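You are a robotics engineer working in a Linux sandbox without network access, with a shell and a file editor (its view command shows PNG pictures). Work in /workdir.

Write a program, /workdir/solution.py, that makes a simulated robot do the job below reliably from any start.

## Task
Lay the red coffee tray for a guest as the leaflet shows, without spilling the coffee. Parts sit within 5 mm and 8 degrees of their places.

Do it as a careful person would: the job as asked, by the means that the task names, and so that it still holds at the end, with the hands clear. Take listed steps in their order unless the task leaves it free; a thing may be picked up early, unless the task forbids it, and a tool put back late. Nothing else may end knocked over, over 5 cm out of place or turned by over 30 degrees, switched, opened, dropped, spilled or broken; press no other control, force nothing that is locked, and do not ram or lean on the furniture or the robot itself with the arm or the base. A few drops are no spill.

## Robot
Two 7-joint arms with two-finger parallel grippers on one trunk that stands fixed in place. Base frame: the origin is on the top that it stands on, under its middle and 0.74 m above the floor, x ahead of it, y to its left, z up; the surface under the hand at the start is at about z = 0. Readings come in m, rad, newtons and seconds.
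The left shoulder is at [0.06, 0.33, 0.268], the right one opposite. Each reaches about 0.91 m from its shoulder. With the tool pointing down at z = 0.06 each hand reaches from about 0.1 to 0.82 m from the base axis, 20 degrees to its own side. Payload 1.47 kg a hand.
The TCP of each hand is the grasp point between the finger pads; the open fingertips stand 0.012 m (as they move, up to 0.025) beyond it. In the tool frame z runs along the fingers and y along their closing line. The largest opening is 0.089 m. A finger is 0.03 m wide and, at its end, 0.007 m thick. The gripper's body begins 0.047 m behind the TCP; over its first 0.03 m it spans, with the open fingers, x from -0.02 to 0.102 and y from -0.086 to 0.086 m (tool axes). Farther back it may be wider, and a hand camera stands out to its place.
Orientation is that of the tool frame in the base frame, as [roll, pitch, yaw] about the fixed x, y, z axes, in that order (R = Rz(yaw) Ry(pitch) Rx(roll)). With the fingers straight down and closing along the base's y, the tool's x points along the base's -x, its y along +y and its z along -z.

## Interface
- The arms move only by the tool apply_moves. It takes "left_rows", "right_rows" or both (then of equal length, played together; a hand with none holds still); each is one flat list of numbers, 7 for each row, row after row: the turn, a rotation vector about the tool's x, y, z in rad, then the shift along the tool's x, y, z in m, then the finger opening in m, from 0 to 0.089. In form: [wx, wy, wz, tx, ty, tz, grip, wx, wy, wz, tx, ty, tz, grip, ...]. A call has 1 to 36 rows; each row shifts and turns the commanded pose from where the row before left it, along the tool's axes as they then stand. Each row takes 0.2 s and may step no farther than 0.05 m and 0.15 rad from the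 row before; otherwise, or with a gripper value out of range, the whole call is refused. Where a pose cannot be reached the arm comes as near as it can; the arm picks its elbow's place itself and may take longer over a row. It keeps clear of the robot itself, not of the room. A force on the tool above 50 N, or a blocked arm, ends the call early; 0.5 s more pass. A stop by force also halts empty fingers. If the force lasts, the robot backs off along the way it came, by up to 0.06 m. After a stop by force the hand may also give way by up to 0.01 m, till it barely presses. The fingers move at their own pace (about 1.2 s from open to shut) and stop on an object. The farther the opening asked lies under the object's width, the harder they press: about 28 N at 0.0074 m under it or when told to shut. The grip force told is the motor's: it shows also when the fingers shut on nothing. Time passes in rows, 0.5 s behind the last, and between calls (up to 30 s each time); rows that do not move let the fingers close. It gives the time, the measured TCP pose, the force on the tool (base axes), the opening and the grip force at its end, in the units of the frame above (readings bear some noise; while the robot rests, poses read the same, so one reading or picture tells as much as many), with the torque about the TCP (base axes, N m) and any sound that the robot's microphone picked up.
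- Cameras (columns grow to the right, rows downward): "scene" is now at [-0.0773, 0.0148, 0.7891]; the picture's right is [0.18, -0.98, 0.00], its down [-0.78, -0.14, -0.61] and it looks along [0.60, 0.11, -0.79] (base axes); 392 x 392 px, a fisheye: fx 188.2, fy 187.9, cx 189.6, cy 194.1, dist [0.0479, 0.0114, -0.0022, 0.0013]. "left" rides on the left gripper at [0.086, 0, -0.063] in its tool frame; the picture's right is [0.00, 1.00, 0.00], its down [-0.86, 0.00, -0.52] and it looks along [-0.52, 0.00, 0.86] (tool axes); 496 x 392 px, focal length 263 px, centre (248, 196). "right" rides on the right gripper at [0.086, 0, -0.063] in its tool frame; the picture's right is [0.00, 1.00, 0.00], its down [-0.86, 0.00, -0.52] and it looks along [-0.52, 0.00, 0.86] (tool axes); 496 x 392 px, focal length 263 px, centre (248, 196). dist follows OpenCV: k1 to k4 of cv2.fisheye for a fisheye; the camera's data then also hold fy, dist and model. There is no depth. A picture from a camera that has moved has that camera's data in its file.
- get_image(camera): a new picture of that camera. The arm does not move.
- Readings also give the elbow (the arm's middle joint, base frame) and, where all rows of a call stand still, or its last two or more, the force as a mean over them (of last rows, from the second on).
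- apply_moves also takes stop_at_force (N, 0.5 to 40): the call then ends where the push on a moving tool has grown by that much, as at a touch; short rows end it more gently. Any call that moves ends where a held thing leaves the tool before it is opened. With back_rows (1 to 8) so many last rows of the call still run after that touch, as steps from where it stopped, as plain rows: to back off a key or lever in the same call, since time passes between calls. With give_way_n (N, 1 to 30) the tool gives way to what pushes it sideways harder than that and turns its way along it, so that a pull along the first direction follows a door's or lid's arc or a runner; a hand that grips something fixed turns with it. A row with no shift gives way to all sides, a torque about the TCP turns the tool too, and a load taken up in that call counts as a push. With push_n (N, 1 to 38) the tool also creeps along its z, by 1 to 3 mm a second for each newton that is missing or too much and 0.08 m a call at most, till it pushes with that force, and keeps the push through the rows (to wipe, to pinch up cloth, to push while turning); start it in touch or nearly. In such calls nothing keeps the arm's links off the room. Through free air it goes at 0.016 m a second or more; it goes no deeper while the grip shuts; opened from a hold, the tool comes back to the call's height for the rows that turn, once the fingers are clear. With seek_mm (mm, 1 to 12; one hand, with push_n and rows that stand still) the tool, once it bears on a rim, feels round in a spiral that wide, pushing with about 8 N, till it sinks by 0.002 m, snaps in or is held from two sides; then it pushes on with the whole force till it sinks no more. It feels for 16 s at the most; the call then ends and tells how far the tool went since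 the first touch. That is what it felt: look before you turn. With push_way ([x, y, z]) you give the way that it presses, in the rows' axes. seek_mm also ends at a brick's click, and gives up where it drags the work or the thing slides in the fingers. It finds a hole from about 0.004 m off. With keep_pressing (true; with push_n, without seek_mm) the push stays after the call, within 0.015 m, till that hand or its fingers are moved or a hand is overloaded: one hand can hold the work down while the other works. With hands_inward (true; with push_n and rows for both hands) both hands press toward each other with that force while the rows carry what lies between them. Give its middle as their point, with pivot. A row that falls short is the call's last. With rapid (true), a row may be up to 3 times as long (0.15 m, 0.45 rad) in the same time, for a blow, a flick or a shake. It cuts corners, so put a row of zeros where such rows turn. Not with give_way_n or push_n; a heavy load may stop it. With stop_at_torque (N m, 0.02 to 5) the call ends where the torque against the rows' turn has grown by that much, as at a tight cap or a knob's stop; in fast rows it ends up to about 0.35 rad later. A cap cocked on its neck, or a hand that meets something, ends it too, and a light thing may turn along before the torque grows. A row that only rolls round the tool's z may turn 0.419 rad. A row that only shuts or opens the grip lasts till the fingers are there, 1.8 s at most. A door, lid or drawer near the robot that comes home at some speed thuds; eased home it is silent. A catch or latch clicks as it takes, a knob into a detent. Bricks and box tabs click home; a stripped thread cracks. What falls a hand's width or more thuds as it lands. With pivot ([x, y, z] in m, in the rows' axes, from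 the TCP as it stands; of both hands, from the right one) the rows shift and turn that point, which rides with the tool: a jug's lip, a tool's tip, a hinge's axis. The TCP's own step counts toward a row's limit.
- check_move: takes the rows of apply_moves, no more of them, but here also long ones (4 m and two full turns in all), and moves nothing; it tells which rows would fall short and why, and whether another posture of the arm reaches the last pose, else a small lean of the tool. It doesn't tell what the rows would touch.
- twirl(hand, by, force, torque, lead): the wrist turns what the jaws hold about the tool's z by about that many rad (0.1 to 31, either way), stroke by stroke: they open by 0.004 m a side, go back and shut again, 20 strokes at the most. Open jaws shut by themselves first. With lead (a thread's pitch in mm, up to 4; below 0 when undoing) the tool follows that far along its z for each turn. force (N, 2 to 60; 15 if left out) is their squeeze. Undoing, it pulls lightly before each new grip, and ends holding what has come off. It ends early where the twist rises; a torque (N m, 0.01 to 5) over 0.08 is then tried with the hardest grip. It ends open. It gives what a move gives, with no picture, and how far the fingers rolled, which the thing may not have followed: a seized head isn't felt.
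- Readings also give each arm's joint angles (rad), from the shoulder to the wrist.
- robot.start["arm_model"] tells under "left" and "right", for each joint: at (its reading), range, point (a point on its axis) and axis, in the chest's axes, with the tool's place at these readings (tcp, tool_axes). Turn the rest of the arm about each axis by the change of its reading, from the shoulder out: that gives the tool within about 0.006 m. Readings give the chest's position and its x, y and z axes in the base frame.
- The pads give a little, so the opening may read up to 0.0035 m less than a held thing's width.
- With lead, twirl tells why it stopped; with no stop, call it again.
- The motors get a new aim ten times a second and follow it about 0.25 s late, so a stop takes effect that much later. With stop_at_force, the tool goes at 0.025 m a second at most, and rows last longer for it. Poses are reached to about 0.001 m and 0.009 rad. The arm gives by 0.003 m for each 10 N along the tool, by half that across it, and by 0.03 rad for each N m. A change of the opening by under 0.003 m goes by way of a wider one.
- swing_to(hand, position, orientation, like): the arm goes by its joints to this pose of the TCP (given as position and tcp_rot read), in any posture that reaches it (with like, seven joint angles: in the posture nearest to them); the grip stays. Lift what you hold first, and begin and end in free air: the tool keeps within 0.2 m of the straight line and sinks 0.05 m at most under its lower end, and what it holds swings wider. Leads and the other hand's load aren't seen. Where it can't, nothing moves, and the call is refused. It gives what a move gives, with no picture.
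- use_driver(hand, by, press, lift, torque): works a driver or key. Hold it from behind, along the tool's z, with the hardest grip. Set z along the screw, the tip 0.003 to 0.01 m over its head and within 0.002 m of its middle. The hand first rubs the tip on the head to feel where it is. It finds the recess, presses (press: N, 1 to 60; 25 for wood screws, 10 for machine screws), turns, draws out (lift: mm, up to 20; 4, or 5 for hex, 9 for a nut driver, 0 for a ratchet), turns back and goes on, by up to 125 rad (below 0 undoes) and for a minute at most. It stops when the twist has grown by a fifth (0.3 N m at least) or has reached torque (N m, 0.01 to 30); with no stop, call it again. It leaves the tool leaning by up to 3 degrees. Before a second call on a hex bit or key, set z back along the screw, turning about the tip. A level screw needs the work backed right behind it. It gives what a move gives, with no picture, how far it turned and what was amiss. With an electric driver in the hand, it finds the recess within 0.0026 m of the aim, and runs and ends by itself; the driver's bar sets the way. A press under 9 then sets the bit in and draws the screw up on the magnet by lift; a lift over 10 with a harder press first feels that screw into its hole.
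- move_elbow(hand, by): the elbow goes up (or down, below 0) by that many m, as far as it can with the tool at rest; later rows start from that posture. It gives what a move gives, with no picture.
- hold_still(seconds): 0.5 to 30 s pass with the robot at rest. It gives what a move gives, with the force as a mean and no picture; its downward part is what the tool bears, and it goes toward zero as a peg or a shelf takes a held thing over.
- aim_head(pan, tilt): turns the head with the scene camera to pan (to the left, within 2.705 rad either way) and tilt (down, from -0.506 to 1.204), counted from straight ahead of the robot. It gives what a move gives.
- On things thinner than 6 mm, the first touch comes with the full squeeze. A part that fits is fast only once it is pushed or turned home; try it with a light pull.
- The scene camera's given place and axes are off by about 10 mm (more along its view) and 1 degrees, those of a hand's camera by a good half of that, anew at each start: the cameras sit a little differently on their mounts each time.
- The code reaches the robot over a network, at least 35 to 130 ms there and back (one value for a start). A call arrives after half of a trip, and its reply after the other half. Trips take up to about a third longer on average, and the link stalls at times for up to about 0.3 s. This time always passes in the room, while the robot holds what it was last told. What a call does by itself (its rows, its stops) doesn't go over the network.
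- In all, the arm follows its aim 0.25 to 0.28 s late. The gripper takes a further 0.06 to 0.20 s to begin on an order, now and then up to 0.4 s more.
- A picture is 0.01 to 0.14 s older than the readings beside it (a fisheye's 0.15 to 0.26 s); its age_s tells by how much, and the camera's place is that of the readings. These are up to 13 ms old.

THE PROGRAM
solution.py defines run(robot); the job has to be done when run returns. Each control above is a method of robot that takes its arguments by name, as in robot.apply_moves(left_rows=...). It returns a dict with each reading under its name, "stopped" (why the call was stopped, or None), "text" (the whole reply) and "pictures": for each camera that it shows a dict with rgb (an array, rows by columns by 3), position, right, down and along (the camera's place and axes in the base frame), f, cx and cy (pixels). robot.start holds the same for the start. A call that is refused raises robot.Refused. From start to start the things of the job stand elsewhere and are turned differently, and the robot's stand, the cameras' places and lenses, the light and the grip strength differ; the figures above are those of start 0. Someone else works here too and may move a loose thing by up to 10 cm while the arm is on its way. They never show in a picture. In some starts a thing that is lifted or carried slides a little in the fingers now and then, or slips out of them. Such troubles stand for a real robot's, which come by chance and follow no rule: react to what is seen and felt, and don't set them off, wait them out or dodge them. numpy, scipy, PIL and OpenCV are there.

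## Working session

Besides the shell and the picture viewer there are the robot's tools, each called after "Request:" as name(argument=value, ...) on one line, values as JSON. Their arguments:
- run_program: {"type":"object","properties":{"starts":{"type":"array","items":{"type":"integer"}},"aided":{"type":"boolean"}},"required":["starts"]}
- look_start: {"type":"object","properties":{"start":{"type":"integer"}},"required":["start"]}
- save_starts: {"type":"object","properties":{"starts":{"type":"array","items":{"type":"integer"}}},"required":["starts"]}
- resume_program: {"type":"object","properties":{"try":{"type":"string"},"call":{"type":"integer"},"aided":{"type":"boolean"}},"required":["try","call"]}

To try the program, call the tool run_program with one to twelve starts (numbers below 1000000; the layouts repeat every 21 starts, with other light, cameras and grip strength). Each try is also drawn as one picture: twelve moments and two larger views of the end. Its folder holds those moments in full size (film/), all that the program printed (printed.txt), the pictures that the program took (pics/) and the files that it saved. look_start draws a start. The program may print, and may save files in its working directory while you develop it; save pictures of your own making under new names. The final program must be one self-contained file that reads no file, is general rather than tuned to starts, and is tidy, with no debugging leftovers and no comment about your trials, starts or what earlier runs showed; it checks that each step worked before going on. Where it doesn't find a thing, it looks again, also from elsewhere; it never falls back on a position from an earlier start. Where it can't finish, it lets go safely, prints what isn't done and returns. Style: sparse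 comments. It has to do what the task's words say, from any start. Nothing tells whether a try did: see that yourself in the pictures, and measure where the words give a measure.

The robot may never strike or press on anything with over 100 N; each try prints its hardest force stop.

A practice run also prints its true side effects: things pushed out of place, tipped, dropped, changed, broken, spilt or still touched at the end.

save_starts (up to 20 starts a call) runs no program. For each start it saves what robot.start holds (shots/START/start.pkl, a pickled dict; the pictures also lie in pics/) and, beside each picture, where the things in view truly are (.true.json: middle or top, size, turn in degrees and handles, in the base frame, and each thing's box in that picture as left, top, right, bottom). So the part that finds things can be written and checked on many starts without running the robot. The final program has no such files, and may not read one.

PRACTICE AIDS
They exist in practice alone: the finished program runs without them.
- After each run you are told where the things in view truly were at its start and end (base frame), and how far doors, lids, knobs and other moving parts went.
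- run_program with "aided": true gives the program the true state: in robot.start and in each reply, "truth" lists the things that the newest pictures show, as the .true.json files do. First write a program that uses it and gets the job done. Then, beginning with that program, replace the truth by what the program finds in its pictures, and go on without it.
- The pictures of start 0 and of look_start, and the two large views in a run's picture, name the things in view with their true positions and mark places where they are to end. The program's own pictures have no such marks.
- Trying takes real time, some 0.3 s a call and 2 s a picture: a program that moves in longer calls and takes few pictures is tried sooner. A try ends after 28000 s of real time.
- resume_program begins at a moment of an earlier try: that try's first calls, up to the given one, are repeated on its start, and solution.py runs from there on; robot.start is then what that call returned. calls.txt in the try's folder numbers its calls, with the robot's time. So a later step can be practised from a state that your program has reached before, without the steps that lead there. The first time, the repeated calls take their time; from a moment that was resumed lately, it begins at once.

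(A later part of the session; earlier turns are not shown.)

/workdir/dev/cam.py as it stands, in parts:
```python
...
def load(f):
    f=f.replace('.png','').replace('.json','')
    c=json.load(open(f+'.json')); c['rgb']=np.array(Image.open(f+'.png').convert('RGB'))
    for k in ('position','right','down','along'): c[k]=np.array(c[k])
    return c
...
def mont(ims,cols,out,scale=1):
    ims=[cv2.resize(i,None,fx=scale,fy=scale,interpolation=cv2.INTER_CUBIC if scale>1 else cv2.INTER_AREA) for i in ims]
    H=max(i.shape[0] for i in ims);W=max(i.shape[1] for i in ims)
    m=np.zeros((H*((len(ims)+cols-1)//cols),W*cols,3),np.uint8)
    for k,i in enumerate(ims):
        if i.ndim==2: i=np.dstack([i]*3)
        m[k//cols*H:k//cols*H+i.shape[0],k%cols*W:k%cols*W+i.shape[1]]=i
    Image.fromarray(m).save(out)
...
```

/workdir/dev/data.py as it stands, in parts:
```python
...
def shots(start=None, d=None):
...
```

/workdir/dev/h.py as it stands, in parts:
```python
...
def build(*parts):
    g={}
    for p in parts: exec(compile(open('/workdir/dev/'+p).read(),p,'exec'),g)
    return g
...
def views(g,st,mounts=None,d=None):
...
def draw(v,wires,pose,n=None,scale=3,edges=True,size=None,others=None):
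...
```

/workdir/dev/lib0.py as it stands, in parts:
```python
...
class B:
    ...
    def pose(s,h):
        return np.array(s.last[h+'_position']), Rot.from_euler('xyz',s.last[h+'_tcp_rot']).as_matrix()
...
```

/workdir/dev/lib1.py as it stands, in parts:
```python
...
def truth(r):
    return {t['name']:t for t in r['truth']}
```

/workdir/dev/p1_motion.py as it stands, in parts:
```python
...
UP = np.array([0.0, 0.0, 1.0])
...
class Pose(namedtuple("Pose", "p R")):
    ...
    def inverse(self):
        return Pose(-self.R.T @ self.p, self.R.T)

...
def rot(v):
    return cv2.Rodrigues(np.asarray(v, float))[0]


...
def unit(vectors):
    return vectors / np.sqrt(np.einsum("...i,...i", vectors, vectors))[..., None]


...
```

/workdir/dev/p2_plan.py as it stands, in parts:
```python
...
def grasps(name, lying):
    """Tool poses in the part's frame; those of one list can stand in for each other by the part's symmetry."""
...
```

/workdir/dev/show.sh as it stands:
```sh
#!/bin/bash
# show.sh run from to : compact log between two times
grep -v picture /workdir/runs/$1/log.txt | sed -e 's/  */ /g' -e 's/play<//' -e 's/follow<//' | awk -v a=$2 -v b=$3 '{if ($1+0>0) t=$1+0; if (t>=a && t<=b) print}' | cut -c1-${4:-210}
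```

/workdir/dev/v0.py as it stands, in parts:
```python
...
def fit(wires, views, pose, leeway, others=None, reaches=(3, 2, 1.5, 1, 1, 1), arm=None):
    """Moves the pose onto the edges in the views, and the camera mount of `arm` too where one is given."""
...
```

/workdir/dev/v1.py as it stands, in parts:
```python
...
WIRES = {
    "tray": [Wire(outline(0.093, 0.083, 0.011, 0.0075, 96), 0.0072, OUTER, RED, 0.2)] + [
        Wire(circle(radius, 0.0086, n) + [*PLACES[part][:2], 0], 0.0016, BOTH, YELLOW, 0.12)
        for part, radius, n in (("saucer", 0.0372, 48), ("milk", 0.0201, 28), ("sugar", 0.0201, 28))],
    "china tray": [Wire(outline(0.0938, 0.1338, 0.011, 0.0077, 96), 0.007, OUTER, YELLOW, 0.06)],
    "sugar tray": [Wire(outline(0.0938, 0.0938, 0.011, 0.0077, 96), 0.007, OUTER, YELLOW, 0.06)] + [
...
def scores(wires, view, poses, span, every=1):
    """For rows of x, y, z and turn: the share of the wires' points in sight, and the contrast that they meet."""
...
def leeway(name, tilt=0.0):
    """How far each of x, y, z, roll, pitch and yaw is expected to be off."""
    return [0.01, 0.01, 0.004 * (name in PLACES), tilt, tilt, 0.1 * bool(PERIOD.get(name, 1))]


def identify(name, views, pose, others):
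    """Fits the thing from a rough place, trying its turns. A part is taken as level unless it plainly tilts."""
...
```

View /tmp/m.png

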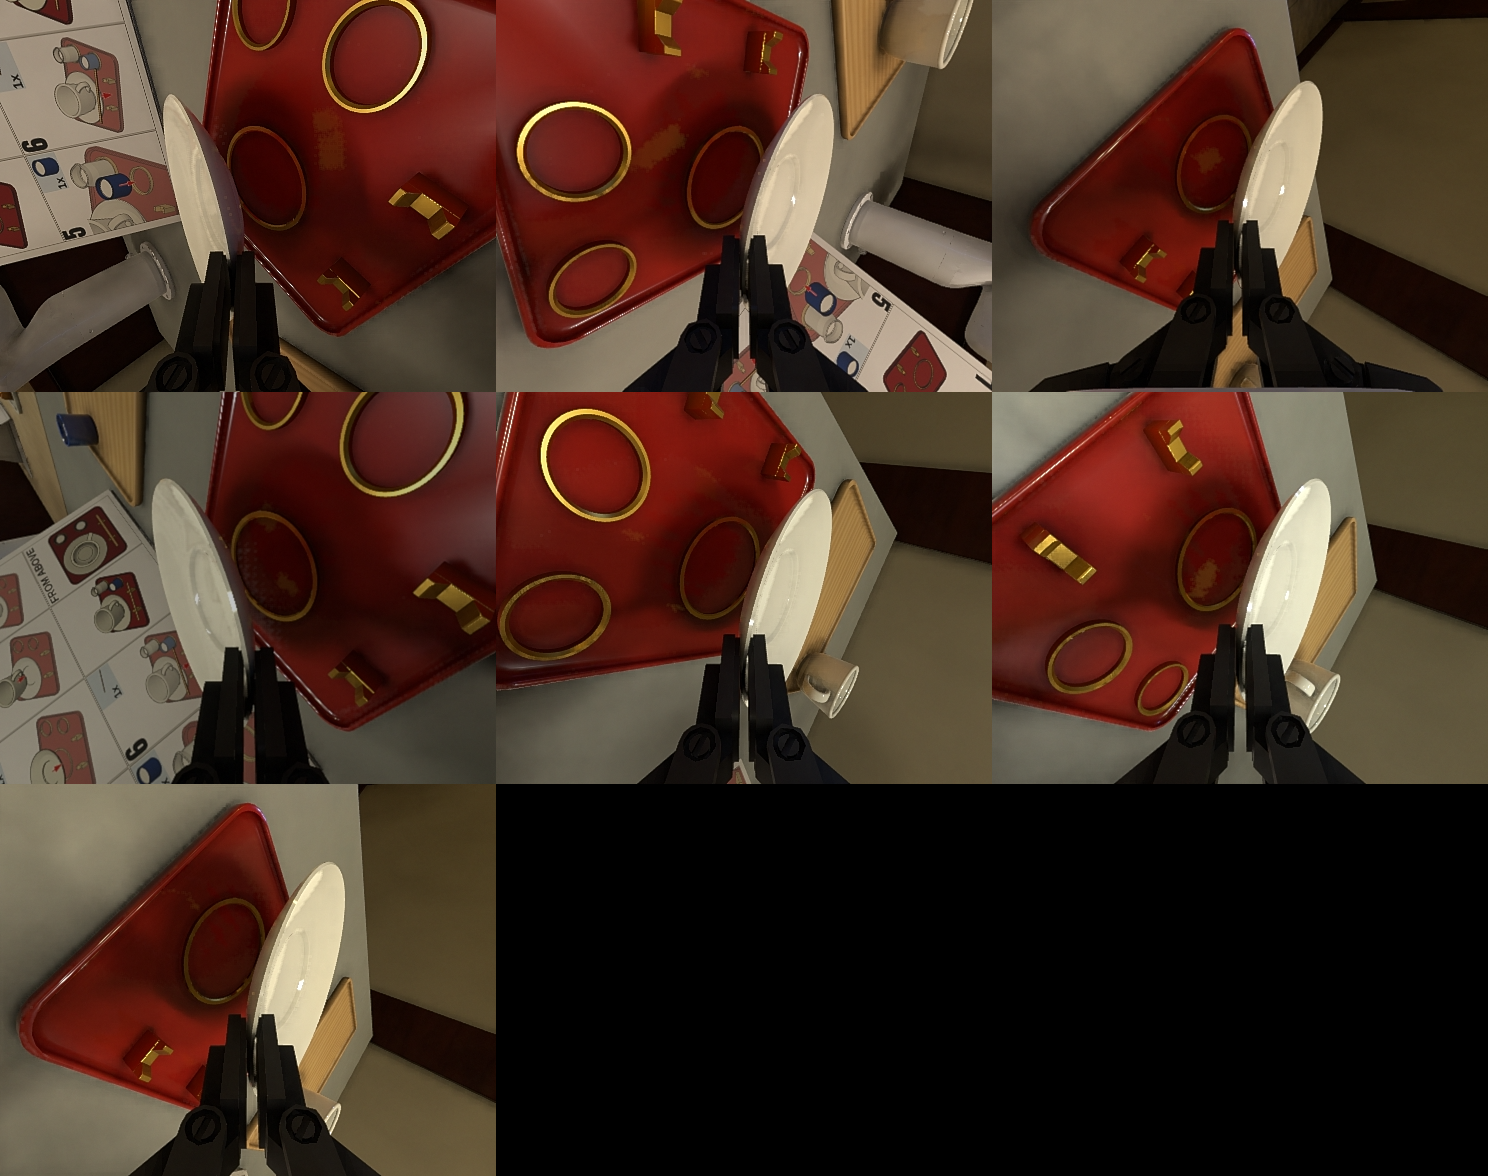

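```bash
cd /workdir && cat > /tmp/t2.py <<'E'
import sys; sys.path.insert(0,'/workdir/dev')
from h import *
g=build('p1_motion.py','p0_dev.py','v0.py','v1.py','p2_plan.py')
globals().update({k:g[k] for k in ('Pose','flat','rot','fit','WIRES','UP','grasps','twist','unit','rotvec')})
ims=[]
for st in (1,7,10,11,12,19):
    d=f'/workdir/runs/018_start{st}'
    V,arms=views(g,st,d=d); S=pickle.load(open(d+'/shots.pkl','rb'))
    for v,s in zip(V,S):
        if v.tag.startswith('saucer') and 'carry' in v.tag:
            v.arm.mount=Pose(*s['mount'])
            tool=v.tool
            # nominal
            G=[gr[0] for gr in grasps('saucer',False)]
            level=max((tool@x.inverse() for x in G),key=lambda p:p.R[2,2])
            out=unit(tool.R[:,2]*[1,1,0]); axis=np.cross(UP,out)
            pinch=level.p-out*0.056+UP*0.015
            best=[]
            for dr,sl in ((12,0),(18,0.004),(26,0.009)):
                R=rot(axis*np.radians(dr)); h=Pose(pinch+R@(level.p-pinch)+sl*R@out,R@level.R)
                f=fit(WIRES['saucer'],[v],h,[0.004,0.004,0.004,0.06,0.06,0],None,(8,5,3,2,1.5,1))
                c=f.pose.out([0,0,0.01]); t=np.array(v.info['saucer']['centre'])
                e=(c-t)*1000
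                rel=f.pose.p-level.p
                rim=f.pose.out(-0.056*f.pose.R.T@unit(out-f.pose.R[:,2]*(out@f.pose.R[:,2]))+UP*0.015)-pinch
                print(st,dr,f"seen {f.seen:.2f} met {f.met:.2f} tilt {np.degrees(f.pose.tilt):.1f} true {v.info['saucer']['tilt']} err out {e@out:.1f} side {e@axis:.1f} z {e[2]:.1f} | rel out {rel@out*1000:.1f} side {rel@axis*1000:.1f} z {rel[2]*1000:.1f} | rim along {rim@tool.R[:,2]*1000:.1f} across {rim@tool.R[:,1]*1000:.1f} x {rim@tool.R[:,0]*1000:.1f}")
                best.append(f)
            f=max(best,key=lambda f:f.worth)
            ims.append(draw(v,WIRES['saucer'],f.pose,size=480))
mont(ims,4,'/tmp/m.png')
E
python3 /tmp/t2.py
```

```text
1 12 seen 0.72 met 0.24 tilt 13.9 true 18 err out -5.9 side 1.0 z 11.5 | rel out -9.2 side 0.0 z -8.2 | rim along -5.9 across -0.1 x 2.0
1 18 seen 0.71 met 0.81 tilt 18.2 true 18 err out -1.8 side 1.0 z 0.5 | rel out -5.9 side -0.8 z -19.0 | rim along 2.7 across 0.6 x 0.3
1 26 seen 0.68 met 0.16 tilt 25.7 true 18 err out 0.7 side 6.8 z -10.2 | rel out -4.6 side 4.4 z -29.2 | rim along 9.9 across -0.0 x -7.4
1 12 seen 0.77 met 0.73 tilt 11.8 true 12 err out -0.7 side -0.0 z 0.1 | rel out -6.0 side 0.9 z -10.1 | rim along -1.9 across -0.5 x 1.0
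1 18 seen 0.73 met 0.75 tilt 11.5 true 12 err out 1.6 side -0.5 z -1.1 | rel out -3.7 side 0.4 z -11.3 | rim along 0.6 across 0.0 x 0.5
1 26 seen 0.77 met 0.20 tilt 24.9 true 12 err out -2.3 side -2.9 z -17.4 | rel out -9.7 side -1.1 z -26.9 | rim along 4.7 across -2.9 x -4.6
7 12 seen 0.76 met 0.79 tilt 13.5 true 13 err out -1.2 side -0.4 z 0.9 | rel out -5.0 side 2.9 z -12.7 | rim along 0.1 across 0.0 x 2.5
7 18 seen 0.77 met 0.83 tilt 13.3 true 13 err out 0.7 side -0.8 z -0.1 | rel out -3.0 side 2.5 z -13.7 | rim along 2.3 across 0.4 x 2.1
7 26 seen 0.76 met 0.29 tilt 24.6 true 13 err out -2.6 side 6.1 z -12.3 | rel out -8.1 side 10.3 z -25.3 | rim along 4.9 across -1.1 x 6.4
10 12 seen 0.76 met 0.72 tilt 13.0 true 13 err out -1.3 side 0.3 z 0.5 | rel out -5.3 side -1.0 z -12.1 | rim along -0.4 across 0.2 x 1.1
10 18 seen 0.76 met 0.72 tilt 13.0 true 13 err out -1.1 side 0.4 z 0.4 | rel out -5.1 side -1.0 z -12.2 | rim along -0.2 across 0.2 x 1.0
10 26 seen 0.72 met 0.13 tilt 25.7 true 13 err out 1.9 side 3.5 z -15.0 | rel out -4.1 side 2.3 z -26.9 | rim along 8.6 across -2.4 x -2.0
11 12 seen 0.75 met 0.80 tilt 13.4 true 13 err out -1.0 side -0.6 z 0.2 | rel out -4.9 side -0.1 z -12.3 | rim along -0.2 across 0.3 x -0.1
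11 18 seen 0.75 met 0.78 tilt 13.4 true 13 err out -0.9 side -0.6 z 0.1 | rel out -4.8 side -0.2 z -12.4 | rim along 0.0 across 0.3 x -0.1
11 26 seen 0.77 met 0.18 tilt 25.0 true 13 err out -3.6 side -1.6 z -13.1 | rel out -9.2 side -0.0 z -24.9 | rim along 3.8 across -1.4 x -4.3
12 12 seen 0.78 met 0.79 tilt 13.0 true 13 err out -0.1 side -0.1 z -0.4 | rel out -5.1 side 0.2 z -11.5 | rim along -0.7 across 0.3 x 0.2
12 18 seen 0.79 met 0.79 tilt 13.0 true 13 err out 0.2 side -0.2 z -0.6 | rel out -4.8 side 0.1 z -11.7 | rim along -0.3 across 0.4 x 0.1
12 26 seen 0.79 met 0.17 tilt 26.1 true 13 err out -2.3 side -1.5 z -17.3 | rel out -9.4 side -0.3 z -27.6 | rim along 5.4 across -2.1 x -4.1
19 12 seen 0.76 met 0.74 tilt 12.5 true 12 err out -3.2 side 0.6 z 1.3 | rel out -8.6 side 1.7 z -8.4 | rim along -5.2 across -0.3 x 1.3
19 18 seen 0.75 met 0.77 tilt 12.4 true 12 err out 0.7 side 0.0 z -0.5 | rel out -4.7 side 1.1 z -10.2 | rim along -1.1 across 0.9 x 0.8
19 26 seen 0.73 met 0.14 tilt 26.5 true 12 err out -1.8 side -2.5 z -17.9 | rel out -9.5 side -0.9 z -26.8 | rim along 4.6 across -0.7 x -3.5
```

View /tmp/m.png

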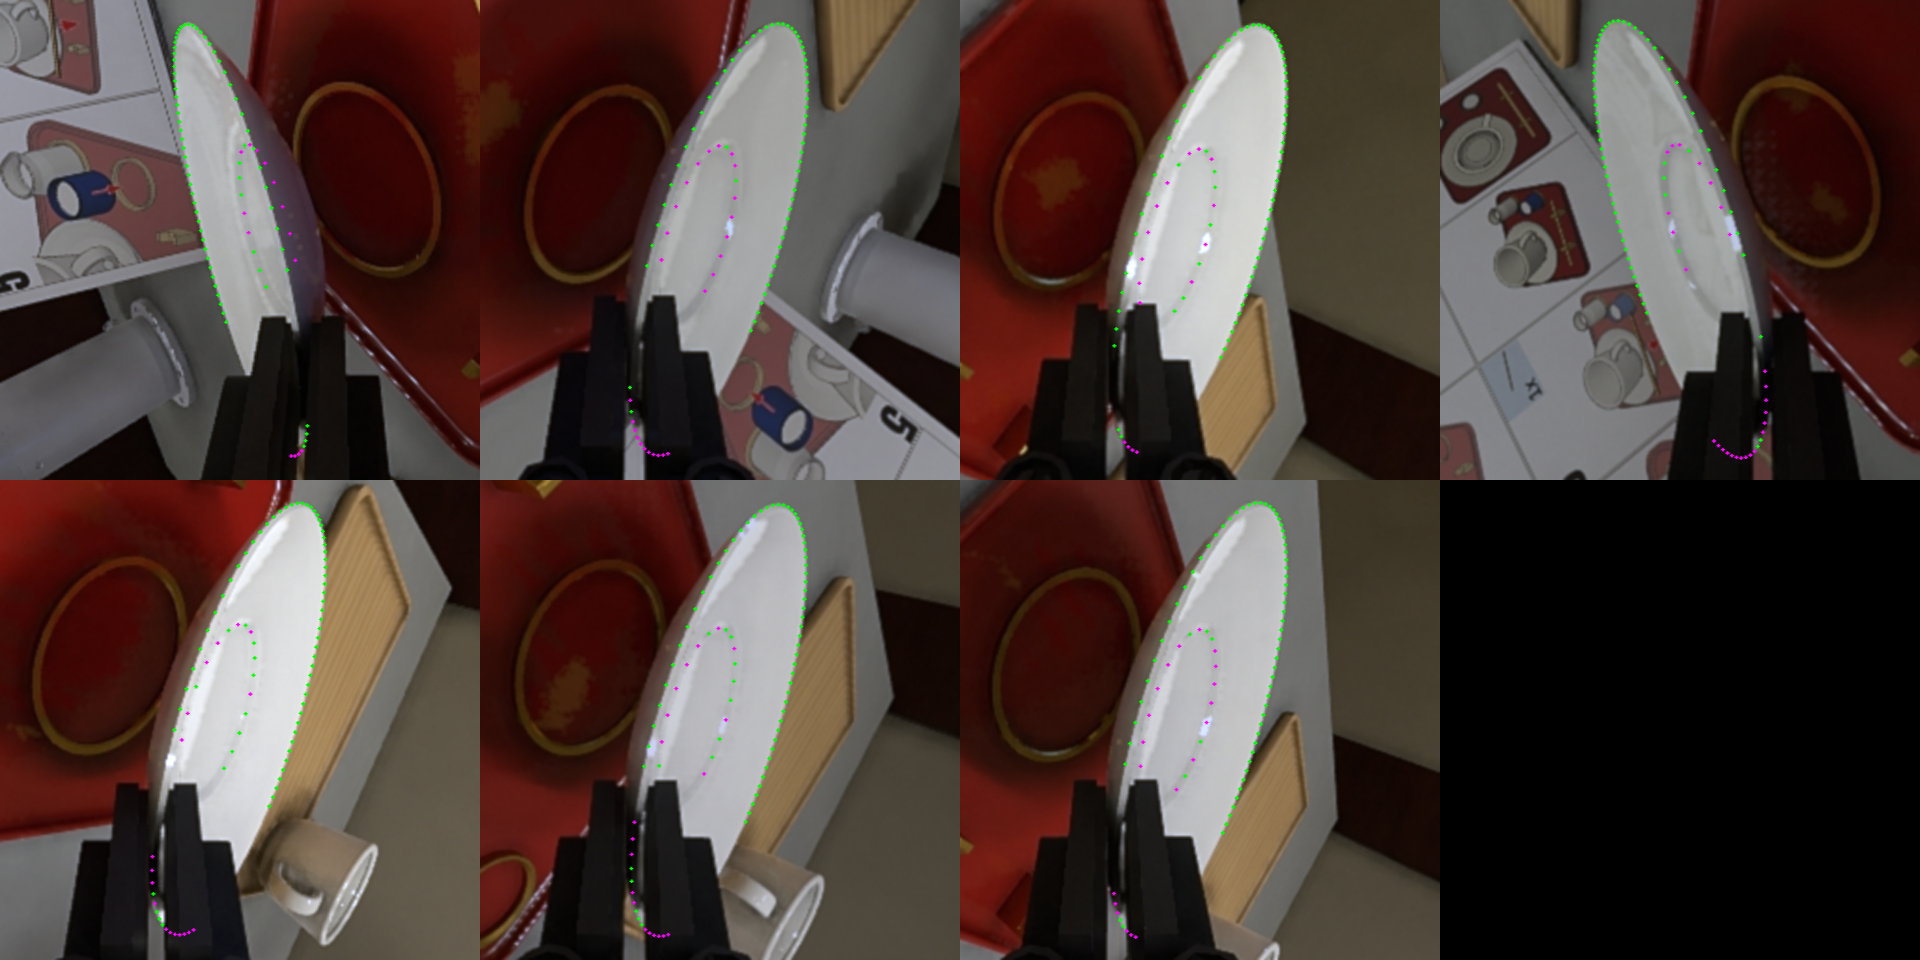

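```bash
cd /workdir && dev/show.sh 018_start7 195 350 230 | sed -e 's/q\[[^]]*\]//' | grep -v "swing<travel\|move<travel\|settle<pick\|withdraw" | cut -c1-190; grep -n "picture" runs/018_start7/log.txt | awk '{print $3,$4,$5}' | tr '\n' ';'
```

```text
 198.7 l move p[0.4374 0.3583 0.1501] e[ 0.4 0.2 -0.4]  F[0.9 0.1 0.6] w0.0886 g0.0 ([0.437, 0.358, 0.029], 88.0, 0) 
 200.0 l move p[0.4383 0.3586 0.0906] e[1.3 0.5 1.1]  F[-0.4 0. 0.5] w0.0536 g0.1 ([0.437, 0.358, 0.029], 88.0, 0) 
 200.8 l set_grip<pick p[0.4382 0.3587 0.0908] e[1.2 0.6 1.3]  F[ 1.2 -0.9 0.1] w0.0539 g0.0 ([0.437, 0.358, 0.029], 88.0, 0) 
 still milk p[0.435 0.3561 0.0024] yaw -132.1 tilt 0.0 seen 1.00 met 0.49 err [-2. -1.9 -2.6] 139.9 true tilt 0
 205.7 l move p[0.4358 0.3594 0.1287] e[-0.1 1.4 -0.9]  F[-0.7 -0.4 -0.5] w0.0539 g0.0 ([0.437, 0.358, 0.029], 88.0, 0) 
 206.6 l move p[0.4357 0.3582 0.1297] e[-0.2 0.2 -0.3]  F[-0.1 -0.3 0.1] w0.0539 g0.0 ([0.437, 0.358, 0.029], 88.0, 0) 
 207.8 l move p[0.4348 0.359 0.1598] e[-1.1 1. -0.2]  F[ 0.1 -0.1 0.4] w0.0887 g0.1 ([0.437, 0.358, 0.029], 88.0, 0) 
 locate milk p[0.4367 0.358 0.0051] yaw -155.8 tilt 0.0 seen 1.00 met 0.68 err [-0.3 0. 0.1] 116.2 true tilt 0
 still sugar p[0.5831 0.2989 0.0014] yaw 0.0 tilt 0.0 seen 1.00 met 1.00 err [-0.9 0.9 1.4] 0.0 true tilt 0
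 still stirrer p[0.4698 0.3688 0.0193] yaw 93.7 tilt 0.0 seen 0.97 met 1.00 err [-0.2 -0.2 0.3] -0.3 true tilt 0
 off milk [-322. -132.2 0.1] [-66.9 0. ]
plan milk left 35 0.55 [ 1.167 -0.3 0.043] [ 0.6 0.06 -0.66 2.58 0.08 0.51 -0.06] [0. 0. 0.045]
 218.2 l move p[0.4373 0.3591 0.1502] e[ 0.6 1.1 -0.3]  F[ 1.7 -0.1 -0.1] w0.0887 g0.1 ([0.437, 0.358, 0.029], 88.0, 0) 
 219.5 l move p[0.4391 0.3579 0.0892] e[ 2.4 -0.1 -0.3]  F[ 0.5 -0.9 -0.2] w0.0538 g0.0 ([0.437, 0.358, 0.029], 88.0, 0) 
 220.3 l set_grip<pick p[0.4388 0.3579 0.0889] e[ 2.1 -0.1 -0.6]  F[ 0.2 -0.8 -0.1] w0.0538 g0.1 ([0.437, 0.358, 0.029], 88.0, 0) 
 224.0 l feel<pick p[0.4347 0.3575 0.0499] e[-0.4 -0.6 -1.2]  F[-0.2 0.6 -0.8] w0.0538 g0.1 ([0.437, 0.358, 0.029], 88.0, 0) 
 225.5 l set_grip<pick p[0.4347 0.3574 0.0501] e[-0.4 -0.7 -1. ]  F[-0.4 0.6 0.6] w0.0337 g28.5 ([0.437, 0.357, 0.029], 88.0, 0) 
 227.1 l move p[0.4341 0.3582 0.0878] e[-0.5 0.3 -0.3]  F[-0.2 0.9 0. ] w0.0337 g27.7 ([0.436, 0.358, 0.067], 88.0, 0) 
 231.8 l carry p[0.3666 0.1358 0.0887] e[ 0.1 -1.6 0.6]  F[-0.5 -0.2 -1. ] w0.0337 g28.9 ([0.368, 0.137, 0.068], 121.0, 0) 
 236.4 l carry p[0.5741 0.0361 0.0883] e[-0.2 -0.4 0.2]  F[ 1. -1.3 -1. ] w0.0337 g27.5 ([0.575, 0.038, 0.067], 154.0, 0) 
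 still tray p[0.5175 0.1056 0. ] yaw -89.3 tilt 0.0 seen 0.35 met 0.85 err [-0.5 0.6 0. ] -0.3 true tilt 0
 238.0 l move p[0.5744 0.0375 0.0633] e[0.1 1. 0.3]  F[-0.2 0. -0.7] w0.0337 g28.0 ([0.575, 0.039, 0.042], 154.0, 0) 
 239.0 l settle<put p[0.5732 0.0359 0.0619] e[-1. 0.2 -0.9]  F[ 0.2 1.1 -0.1] w0.0337 g27.9 ([0.574, 0.038, 0.041], 154.0, 0) 
 239.9 l settle<put p[0.5742 0.0362 0.0628] e[-0.7 0.1 -0.6]  F[-0.9 -0.3 -1.4] w0.0337 g27.7 ([0.575, 0.038, 0.042], 154.0, 0) 
 242.4 l feel<put p[0.5756 0.0355 0.0525] e[ 0.7 -0.6 10.1]  F[0.5 0.4 0. ] w0.0337 g28.1 ([0.576, 0.037, 0.031], 154.0, 0) stopped in row 10 (left hand): the force on the tool changed by as
 245.7 l move p[0.5744 0.0362 0.0941] e[-1.2 0.7 0.6]  F[ 0. -0.1 -0.2] w0.0463 g0.0 ([0.576, 0.038, 0.029], 153.0, 0) 
 246.8 l move p[0.5743 0.0364 0.1303] e[-1.3 0.9 0.3]  F[ 1. 0.7 -0.1] w0.0463 g0.0 ([0.576, 0.038, 0.029], 153.0, 0) 
 247.8 l move p[0.5755 0.0369 0.1601] e[-0.1 1.4 0.1]  F[-0.7 0. 0.2] w0.0888 g0.0 ([0.576, 0.038, 0.029], 153.0, 0) 
 locate milk p[0.5762 0.0379 0.0061] yaw 155.2 tilt 0.0 seen 1.00 met 0.96 err [ 0.2 -0.1 1.1] 2.2 true tilt 0
 still tray p[0.5177 0.1057 0. ] yaw -88.9 tilt 0.0 seen 0.64 met 0.83 err [-0.3 0.7 0. ] 0.1 true tilt 0
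 still cup p[0.5352 0.1343 0.0114] yaw -130.7 tilt 0.0 seen 1.00 met 0.86 err [-0.7 -0.4 1.9] -1.7 true tilt 0
 still saucer p[0.5367 0.1346 0.0059] yaw 51.1 tilt 0.0 seen 0.51 met 0.98 err [-0.3 -0.4 0.9] 0.0 true tilt 0
 off milk [0.7 1.1 1.1] [-115.9 0. ]
plan milk right 72 1.06 [2.023 0. 0.036] [0.62 0.75 0. 1.47 0. 0.92 1.23] [0. 0. 0.045]
 260.2 r move p[0.5756 0.0375 0.1519] e[-0.6 -0.4 0.3]  F[ 0. -0.6 -0.5] w0.0886 g0.1 ([0.576, 0.038, 0.029], 153.0, 0) 
 261.5 r move p[0.5773 0.0366 0.0914] e[ 1.1 -1.3 0.8]  F[ 0.7 -0.3 0.4] w0.0538 g0.1 ([0.576, 0.038, 0.029], 153.0, 0) 
 262.4 r set_grip<pick p[0.5773 0.0366 0.0912] e[ 1.1 -1.3 0.6]  F[ 0.9 -0.5 -0.3] w0.0538 g0.0 ([0.576, 0.038, 0.029], 153.0, 0) 
 still milk p[0.5763 0.0378 0.0052] yaw 154.8 tilt 0.0 seen 1.00 met 0.89 err [ 0.3 -0.2 0.2] 1.8 true tilt 0
 266.2 r feel<pick p[0.5763 0.0379 0.0515] e[ 1. -1.1 0.5]  F[-1. -0.3 -0.1] w0.0538 g0.0 ([0.576, 0.038, 0.029], 153.0, 0) 
 267.7 r set_grip<pick p[0.5765 0.0384 0.0517] e[ 1.2 -0.6 0.7]  F[0.9 0.7 0. ] w0.0337 g27.6 ([0.576, 0.039, 0.029], 153.0, 0) 
 269.3 r move p[0.577 0.0375 0.0818] e[ 0.9 -0.5 0.1]  F[ 0. -0.5 -0.4] w0.0337 g27.9 ([0.577, 0.038, 0.059], 153.0, 0) 
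 274.8 r carry p[0.5758 0.038 0.0822] e[ 0.8 -0.4 0.5]  F[-0.1 -0.2 -1.6] w0.0337 g28.0 ([0.576, 0.038, 0.059], -91.0, 0) 
 still tray p[0.5182 0.1056 0. ] yaw -89.3 tilt 0.0 seen 0.36 met 0.88 err [0.2 0.6 0. ] -0.3 true tilt 0
 276.2 r move p[0.5756 0.0383 0.0623] e[ 0.6 -0.1 -1.3]  F[-0.3 -0.1 0. ] w0.0337 g28.1 ([0.576, 0.038, 0.039], -91.0, 0) 
 277.1 r settle<put p[0.5746 0.0385 0.0644] e[ 0.1 -0.1 -0.2]  F[-0.8 -0.1 -0.9] w0.0337 g27.8 ([0.575, 0.038, 0.042], -91.0, 0) 
 280.2 r feel<put p[0.5741 0.0388 0.0518] e[-0.4 0.2 8.2]  F[-0.5 0.3 0.4] w0.0337 g27.8 ([0.574, 0.039, 0.029], -91.0, 0) stopped in row 12 (right hand): the force on the tool changed by as
 283.5 r move p[0.5751 0.0384 0.093 ] e[ 1. -0.4 0.2]  F[-0.7 0.5 0.3] w0.0463 g0.1 ([0.574, 0.039, 0.029], -91.0, 0) 
 284.5 r move p[0.5747 0.0376 0.1309] e[ 0.6 -1.2 0.9]  F[-0.2 0.5 -0.9] w0.0463 g0.0 ([0.574, 0.039, 0.029], -91.0, 0) 
 285.6 r move p[0.5738 0.0388 0.1587] e[-0.3 0. -1.3]  F[-0.5 -0.1 -0.2] w0.0884 g0.1 ([0.574, 0.039, 0.029], -91.0, 0) 
 locate milk p[0.5742 0.039 0.0054] yaw -91.4 tilt 0.0 seen 1.00 met 0.90 err [ 0.2 -0. 0.4] -0.4 true tilt 0
 still tray p[0.518 0.1054 0. ] yaw -89.0 tilt 0.0 seen 0.62 met 0.89 err [-0. 0.4 0. ] 0.0 true tilt 0
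 still cup p[0.5354 0.1343 0.0104] yaw -129.0 tilt 0.0 seen 0.71 met 0.92 err [-0.4 -0.4 0.9] -0.0 true tilt 0
 still saucer p[0.5368 0.1349 0.0048] yaw 51.1 tilt 0.0 seen 0.47 met 0.83 err [-0.2 -0.1 -0.2] 0.0 true tilt 0
 off milk [-0.4 -0.8 0.4] [-2.5 0. ]
 locate sugar p[0.5842 0.2983 0.0004] yaw 0.0 tilt 0.0 seen 1.00 met 0.96 err [0.2 0.3 0.4] 0.0 true tilt 0
 still cup p[0.5345 0.1344 0.011 ] yaw -131.0 tilt 0.0 seen 1.00 met 0.89 err [-1.4 -0.3 1.5] -2.0 true tilt 0
 still saucer p[0.5366 0.1357 0.0055] yaw 51.1 tilt 0.0 seen 0.57 met 0.95 err [-0.4 0.7 0.5] 0.0 true tilt 0
 still stirrer p[0.4695 0.3692 0.0192] yaw 93.6 tilt 0.0 seen 0.93 met 1.00 err [-0.5 0.2 0.2] -0.4 true tilt 0
 off sugar [-259.6 82.1 -4.6] [0. 0.]
plan sugar left 216 0.88 [-0.854 -0.3 0.078] [ 0.6 0.54 -0.57 2. 0.44 0.72 -0.94] [0. 0. 0.036]
 315.1 l move p[0.5829 0.2977 0.1364] e[-1.3 -0.6 -0.4]  F[-0.1 0.1 0.1] w0.0888 g0.0 ([0.584, 0.298, 0.017], -180.0, 0) 
 316.3 l move p[0.5841 0.2987 0.0708] e[-0.1 0.4 -0. ]  F[-0.3 -0.3 -0.2] w0.0539 g0.0 ([0.584, 0.298, 0.017], -180.0, 0) 
 317.1 l set_grip<pick p[0.5838 0.2985 0.0708] e[-0.4 0.2 -0. ]  F[0.3 0.5 0.4] w0.0539 g0.0 ([0.584, 0.298, 0.017], -180.0, 0) 
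 still sugar p[0.5848 0.2983 0.0008] yaw 0.0 tilt 0.0 seen 1.00 met 0.81 err [0.8 0.3 0.8] 0.0 true tilt 0
 320.0 l feel<pick p[0.5845 0.2986 0.0376] e[0.3 0.3 0.8]  F[-0.7 -0.9 0.6] w0.0539 g0.1 ([0.584, 0.298, 0.017], -180.0, 0) 
 321.4 l set_grip<pick p[0.5845 0.2987 0.0376] e[0.3 0.4 0.8]  F[-0.2 0.3 -0.3] w0.0336 g27.9 ([0.584, 0.299, 0.017], -180.0, 0) 
 324.3 l move p[0.5832 0.2988 0.1166] e[-1. 0.5 1.4]  F[-0.2 -0.3 0.3] w0.0336 g27.7 ([0.583, 0.299, 0.096], -180.0, 0) 
 328.8 l carry p[0.4031 0.2102 0.1159] e[ 1.3 -0.1 0.7]  F[ 0. 0.2 -0.5] w0.0336 g28.0 ([0.403, 0.21, 0.08], 161.0, 1) 
 333.2 l carry p[0.5083 0.0367 0.1148] e[ 1.2 -0.6 -0.4]  F[ 0.4 -0.3 -1.1] w0.0336 g28.0 ([0.509, 0.037, 0.079], 137.0, 1) 
 still tray p[0.5181 0.1056 0. ] yaw -88.8 tilt 0.0 seen 0.40 met 0.87 err [0.1 0.6 0. ] 0.2 true tilt 0
 335.9 l move p[0.5073 0.0376 0.0583] e[0.2 0.3 3.1]  F[-1.6 0.2 6. ] w0.0336 g27.7 ([0.507, 0.038, 0.022], 137.0, 1) 
 336.7 l settle<put p[0.5076 0.0373 0.0582] e[0.7 0.3 5.4]  F[-2.7 2.7 9.7] w0.0336 g28.2 ([0.508, 0.037, 0.022], 137.0, 1) 
 337.5 l settle<put p[0.5078 0.037 0.0581] e[1.1 0.2 7.1]  F[-2.9 3.7 11.3] w0.0336 g28.1 ([0.508, 0.037, 0.022], 137.0, 1) 
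 338.4 l settle<put p[0.5084 0.0365 0.0578] e[ 2. -0.4 8. ]  F[-5.2 4. 14.3] w0.0336 g28.3 ([0.508, 0.037, 0.022], 137.0, 1) 
 339.5 l feel<put p[0.5081 0.0368 0.0579] e[ 1.7 -0.1 29.1]  F[0.6 1. 0.9] w0.0336 g28.5 ([0.508, 0.037, 0.022], 137.0, 1) stopped in row 2 (left hand): the force on the tool changed by as m
 342.4 l move p[0.5068 0.0381 0.0945] e[-1.3 1.3 0.6]  F[ 0.2 -0.3 0.3] w0.0462 g0.0 ([0.507, 0.037, 0.022], 136.0, 0) 
 343.4 l move p[0.5082 0.0365 0.13 ] e[ 0.1 -0.3 0. ]  F[-0.9 0.1 0.3] w0.0462 g0.0 ([0.507, 0.037, 0.022], 136.0, 0) 
 345.0 l move p[0.5074 0.0366 0.1585] e[-0.7 -0.2 -1.5]  F[0.1 0.5 0.4] w0.0888 g0.0 ([0.507, 0.037, 0.022], 136.0, 0) 
0 None look_from<sight<get_bearings;1 None look_from<survey<calibrate;2 None look_from<survey<calibrate;3 None look_from<sight<calibrate;4 None look_from<calibrate<get_bearings;5 None look_from<calibrate<get_bearings;6 None look_from<calibrate<get_bearings;7 None look_from<calibrate<get_bearings;8 None look_from<survey<calibrate;9 None look_from<survey<calibrate;10 None look_from<calibrate<get_bearings;11 None look_from<calibrate<get_bearings;12 None look_from<calibrate<get_bearings;13 None look_from<calibrate<get_bearings;14 saucer look_from<look_at<locate;15 saucer look_from<look_at<locate;16 saucer pick<shift<lay;17 saucer look_from<look_at<locate;18 saucer look_from<look_at<locate;19 saucer carry<shift<lay;20 saucer look_from<look_at<locate;21 saucer look_from<look_at<locate;22 cup look_from<look_at<locate;23 cup look_from<look_at<locate;24 cup pick<shift<lay;25 cup carry<shift<lay;26 cup look_from<look_at<locate;27 cup look_from<look_at<locate;28 milk look_from<look_at<locate;29 milk look_from<look_at<locate;30 milk pick<shift<lay;31 milk look_from<look_at<locate;32 milk look_from<look_at<locate;33 milk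 carry<shift<lay;34 milk look_from<look_at<locate;35 milk look_from<look_at<locate;36 milk pick<shift<lay;37 milk carry<shift<lay;38 milk look_from<look_at<locate;39 milk look_from<look_at<locate;40 sugar look_from<look_at<locate;41 sugar look_from<look_at<locate;42 sugar pick<shift<lay;43 sugar carry<shift<lay;44 sugar look_from<look_at<locate;45 sugar look_from<look_at<locate;46 stirrer look_from<look_at<locate;47 stirrer look_from<look_at<locate;48 stirrer pick<shift<lay;49 stirrer carry<shift<lay;50 stirrer look_from<look_at<locate;51 stirrer look_from<look_at<locate;52 inspect look_from<look_at<locate;53 inspect look_from<look_at<locate;
```

```bash
cd /workdir && cat > /tmp/t3.py <<'E'
import sys; sys.path.insert(0,'/workdir/dev')
from h import *
g=build('p1_motion.py','p0_dev.py','v0.py','v1.py','p2_plan.py')
globals().update({k:g[k] for k in ('Pose','flat','rot','fit','WIRES','UP','grasps','twist','unit','rotvec','identify','scores','leeway')})
st=7;d=f'/workdir/runs/018_start{st}'
V,arms=views(g,st,d=d); S=pickle.load(open(d+'/shots.pkl','rb'))
for v,s in zip(V,S): v.arm.mount=Pose(*s['mount'])
ims=[]
for a,b in ((28,29),(31,32),(34,35)):
    vs=[V[a],V[b]]; t=V[b].truth['milk']
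    oth={n:p for n,p in V[b].truth.items() if n!='milk'}
    f=identify('milk',vs,t,oth); ft=fit(WIRES['milk'],vs,t,leeway('milk',0.06),oth)
    print(np.degrees(f.pose.yaw),f.met,'from truth',np.degrees(ft.pose.yaw),ft.met,np.degrees(t.yaw),np.degrees(ft.pose.tilt))
    p0=fit(WIRES['milk'][:1],vs,t,leeway('milk',0.06),oth,(5,3,2,1.5)); print(' first',p0.met,np.degrees(p0.pose.tilt),np.degrees(p0.pose.yaw))
    turns=np.radians(np.arange(0,360,10)); poses=np.column_stack([np.tile(t.p,(36,1)),t.yaw+turns])
    seen,met=sum(scores(WIRES['milk'][1:],v,poses,0.002) for v in vs).T; print((met/(seen+.3)*100).round().astype(int))
    for v in vs: ims+= [draw(v,WIRES['milk'],f.pose,n=71,size=400,others=oth),draw(v,WIRES['milk'],ft.pose,n=71,size=400,others=oth)]
mont(ims,4,'/tmp/m.png')
E
python3 /tmp/t3.py
```

```text
-163.49619333654098 0.6526425472077202 from truth 87.26289703299793 0.8586915797170471 88.0 0.8371870771347624
 first 0.9480067503949007 1.6280744022625122 88.05963087922726
[33 26 15 15 17 19 23 27 29 31 33 35 32 33 34 33 29 31 31 30 27 28 27 23 24 21 20 24 25 21 15 11 10 11 16 31]
-157.1462234059143 0.6764705882352942 from truth 87.14380687817895 0.8573942500002244 88.0 1.0628480186399216
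 first 0.9486338545878729 1.6310201861165574 88.03008327929345
[33 29 17 16 19 20 23 26 30 31 35 38 39 36 35 28 28 28 30 27 26 26 25 23 22 19 17 19 20 19 16 10 10 10 13 27]
155.05780342460312 0.9558823529411765 from truth 154.82553337830294 0.9632352941176471 153.0 1.0627764945293539
 first 0.96875 1.217460167310058 153.04001220263905
[65 55 31 24 25 25 29 32 31 28 29 28 26 28 27 30 30 29 27 29 28 29 30 30 30 30 28 27 32 33 33 28 25 18 30 51]
```

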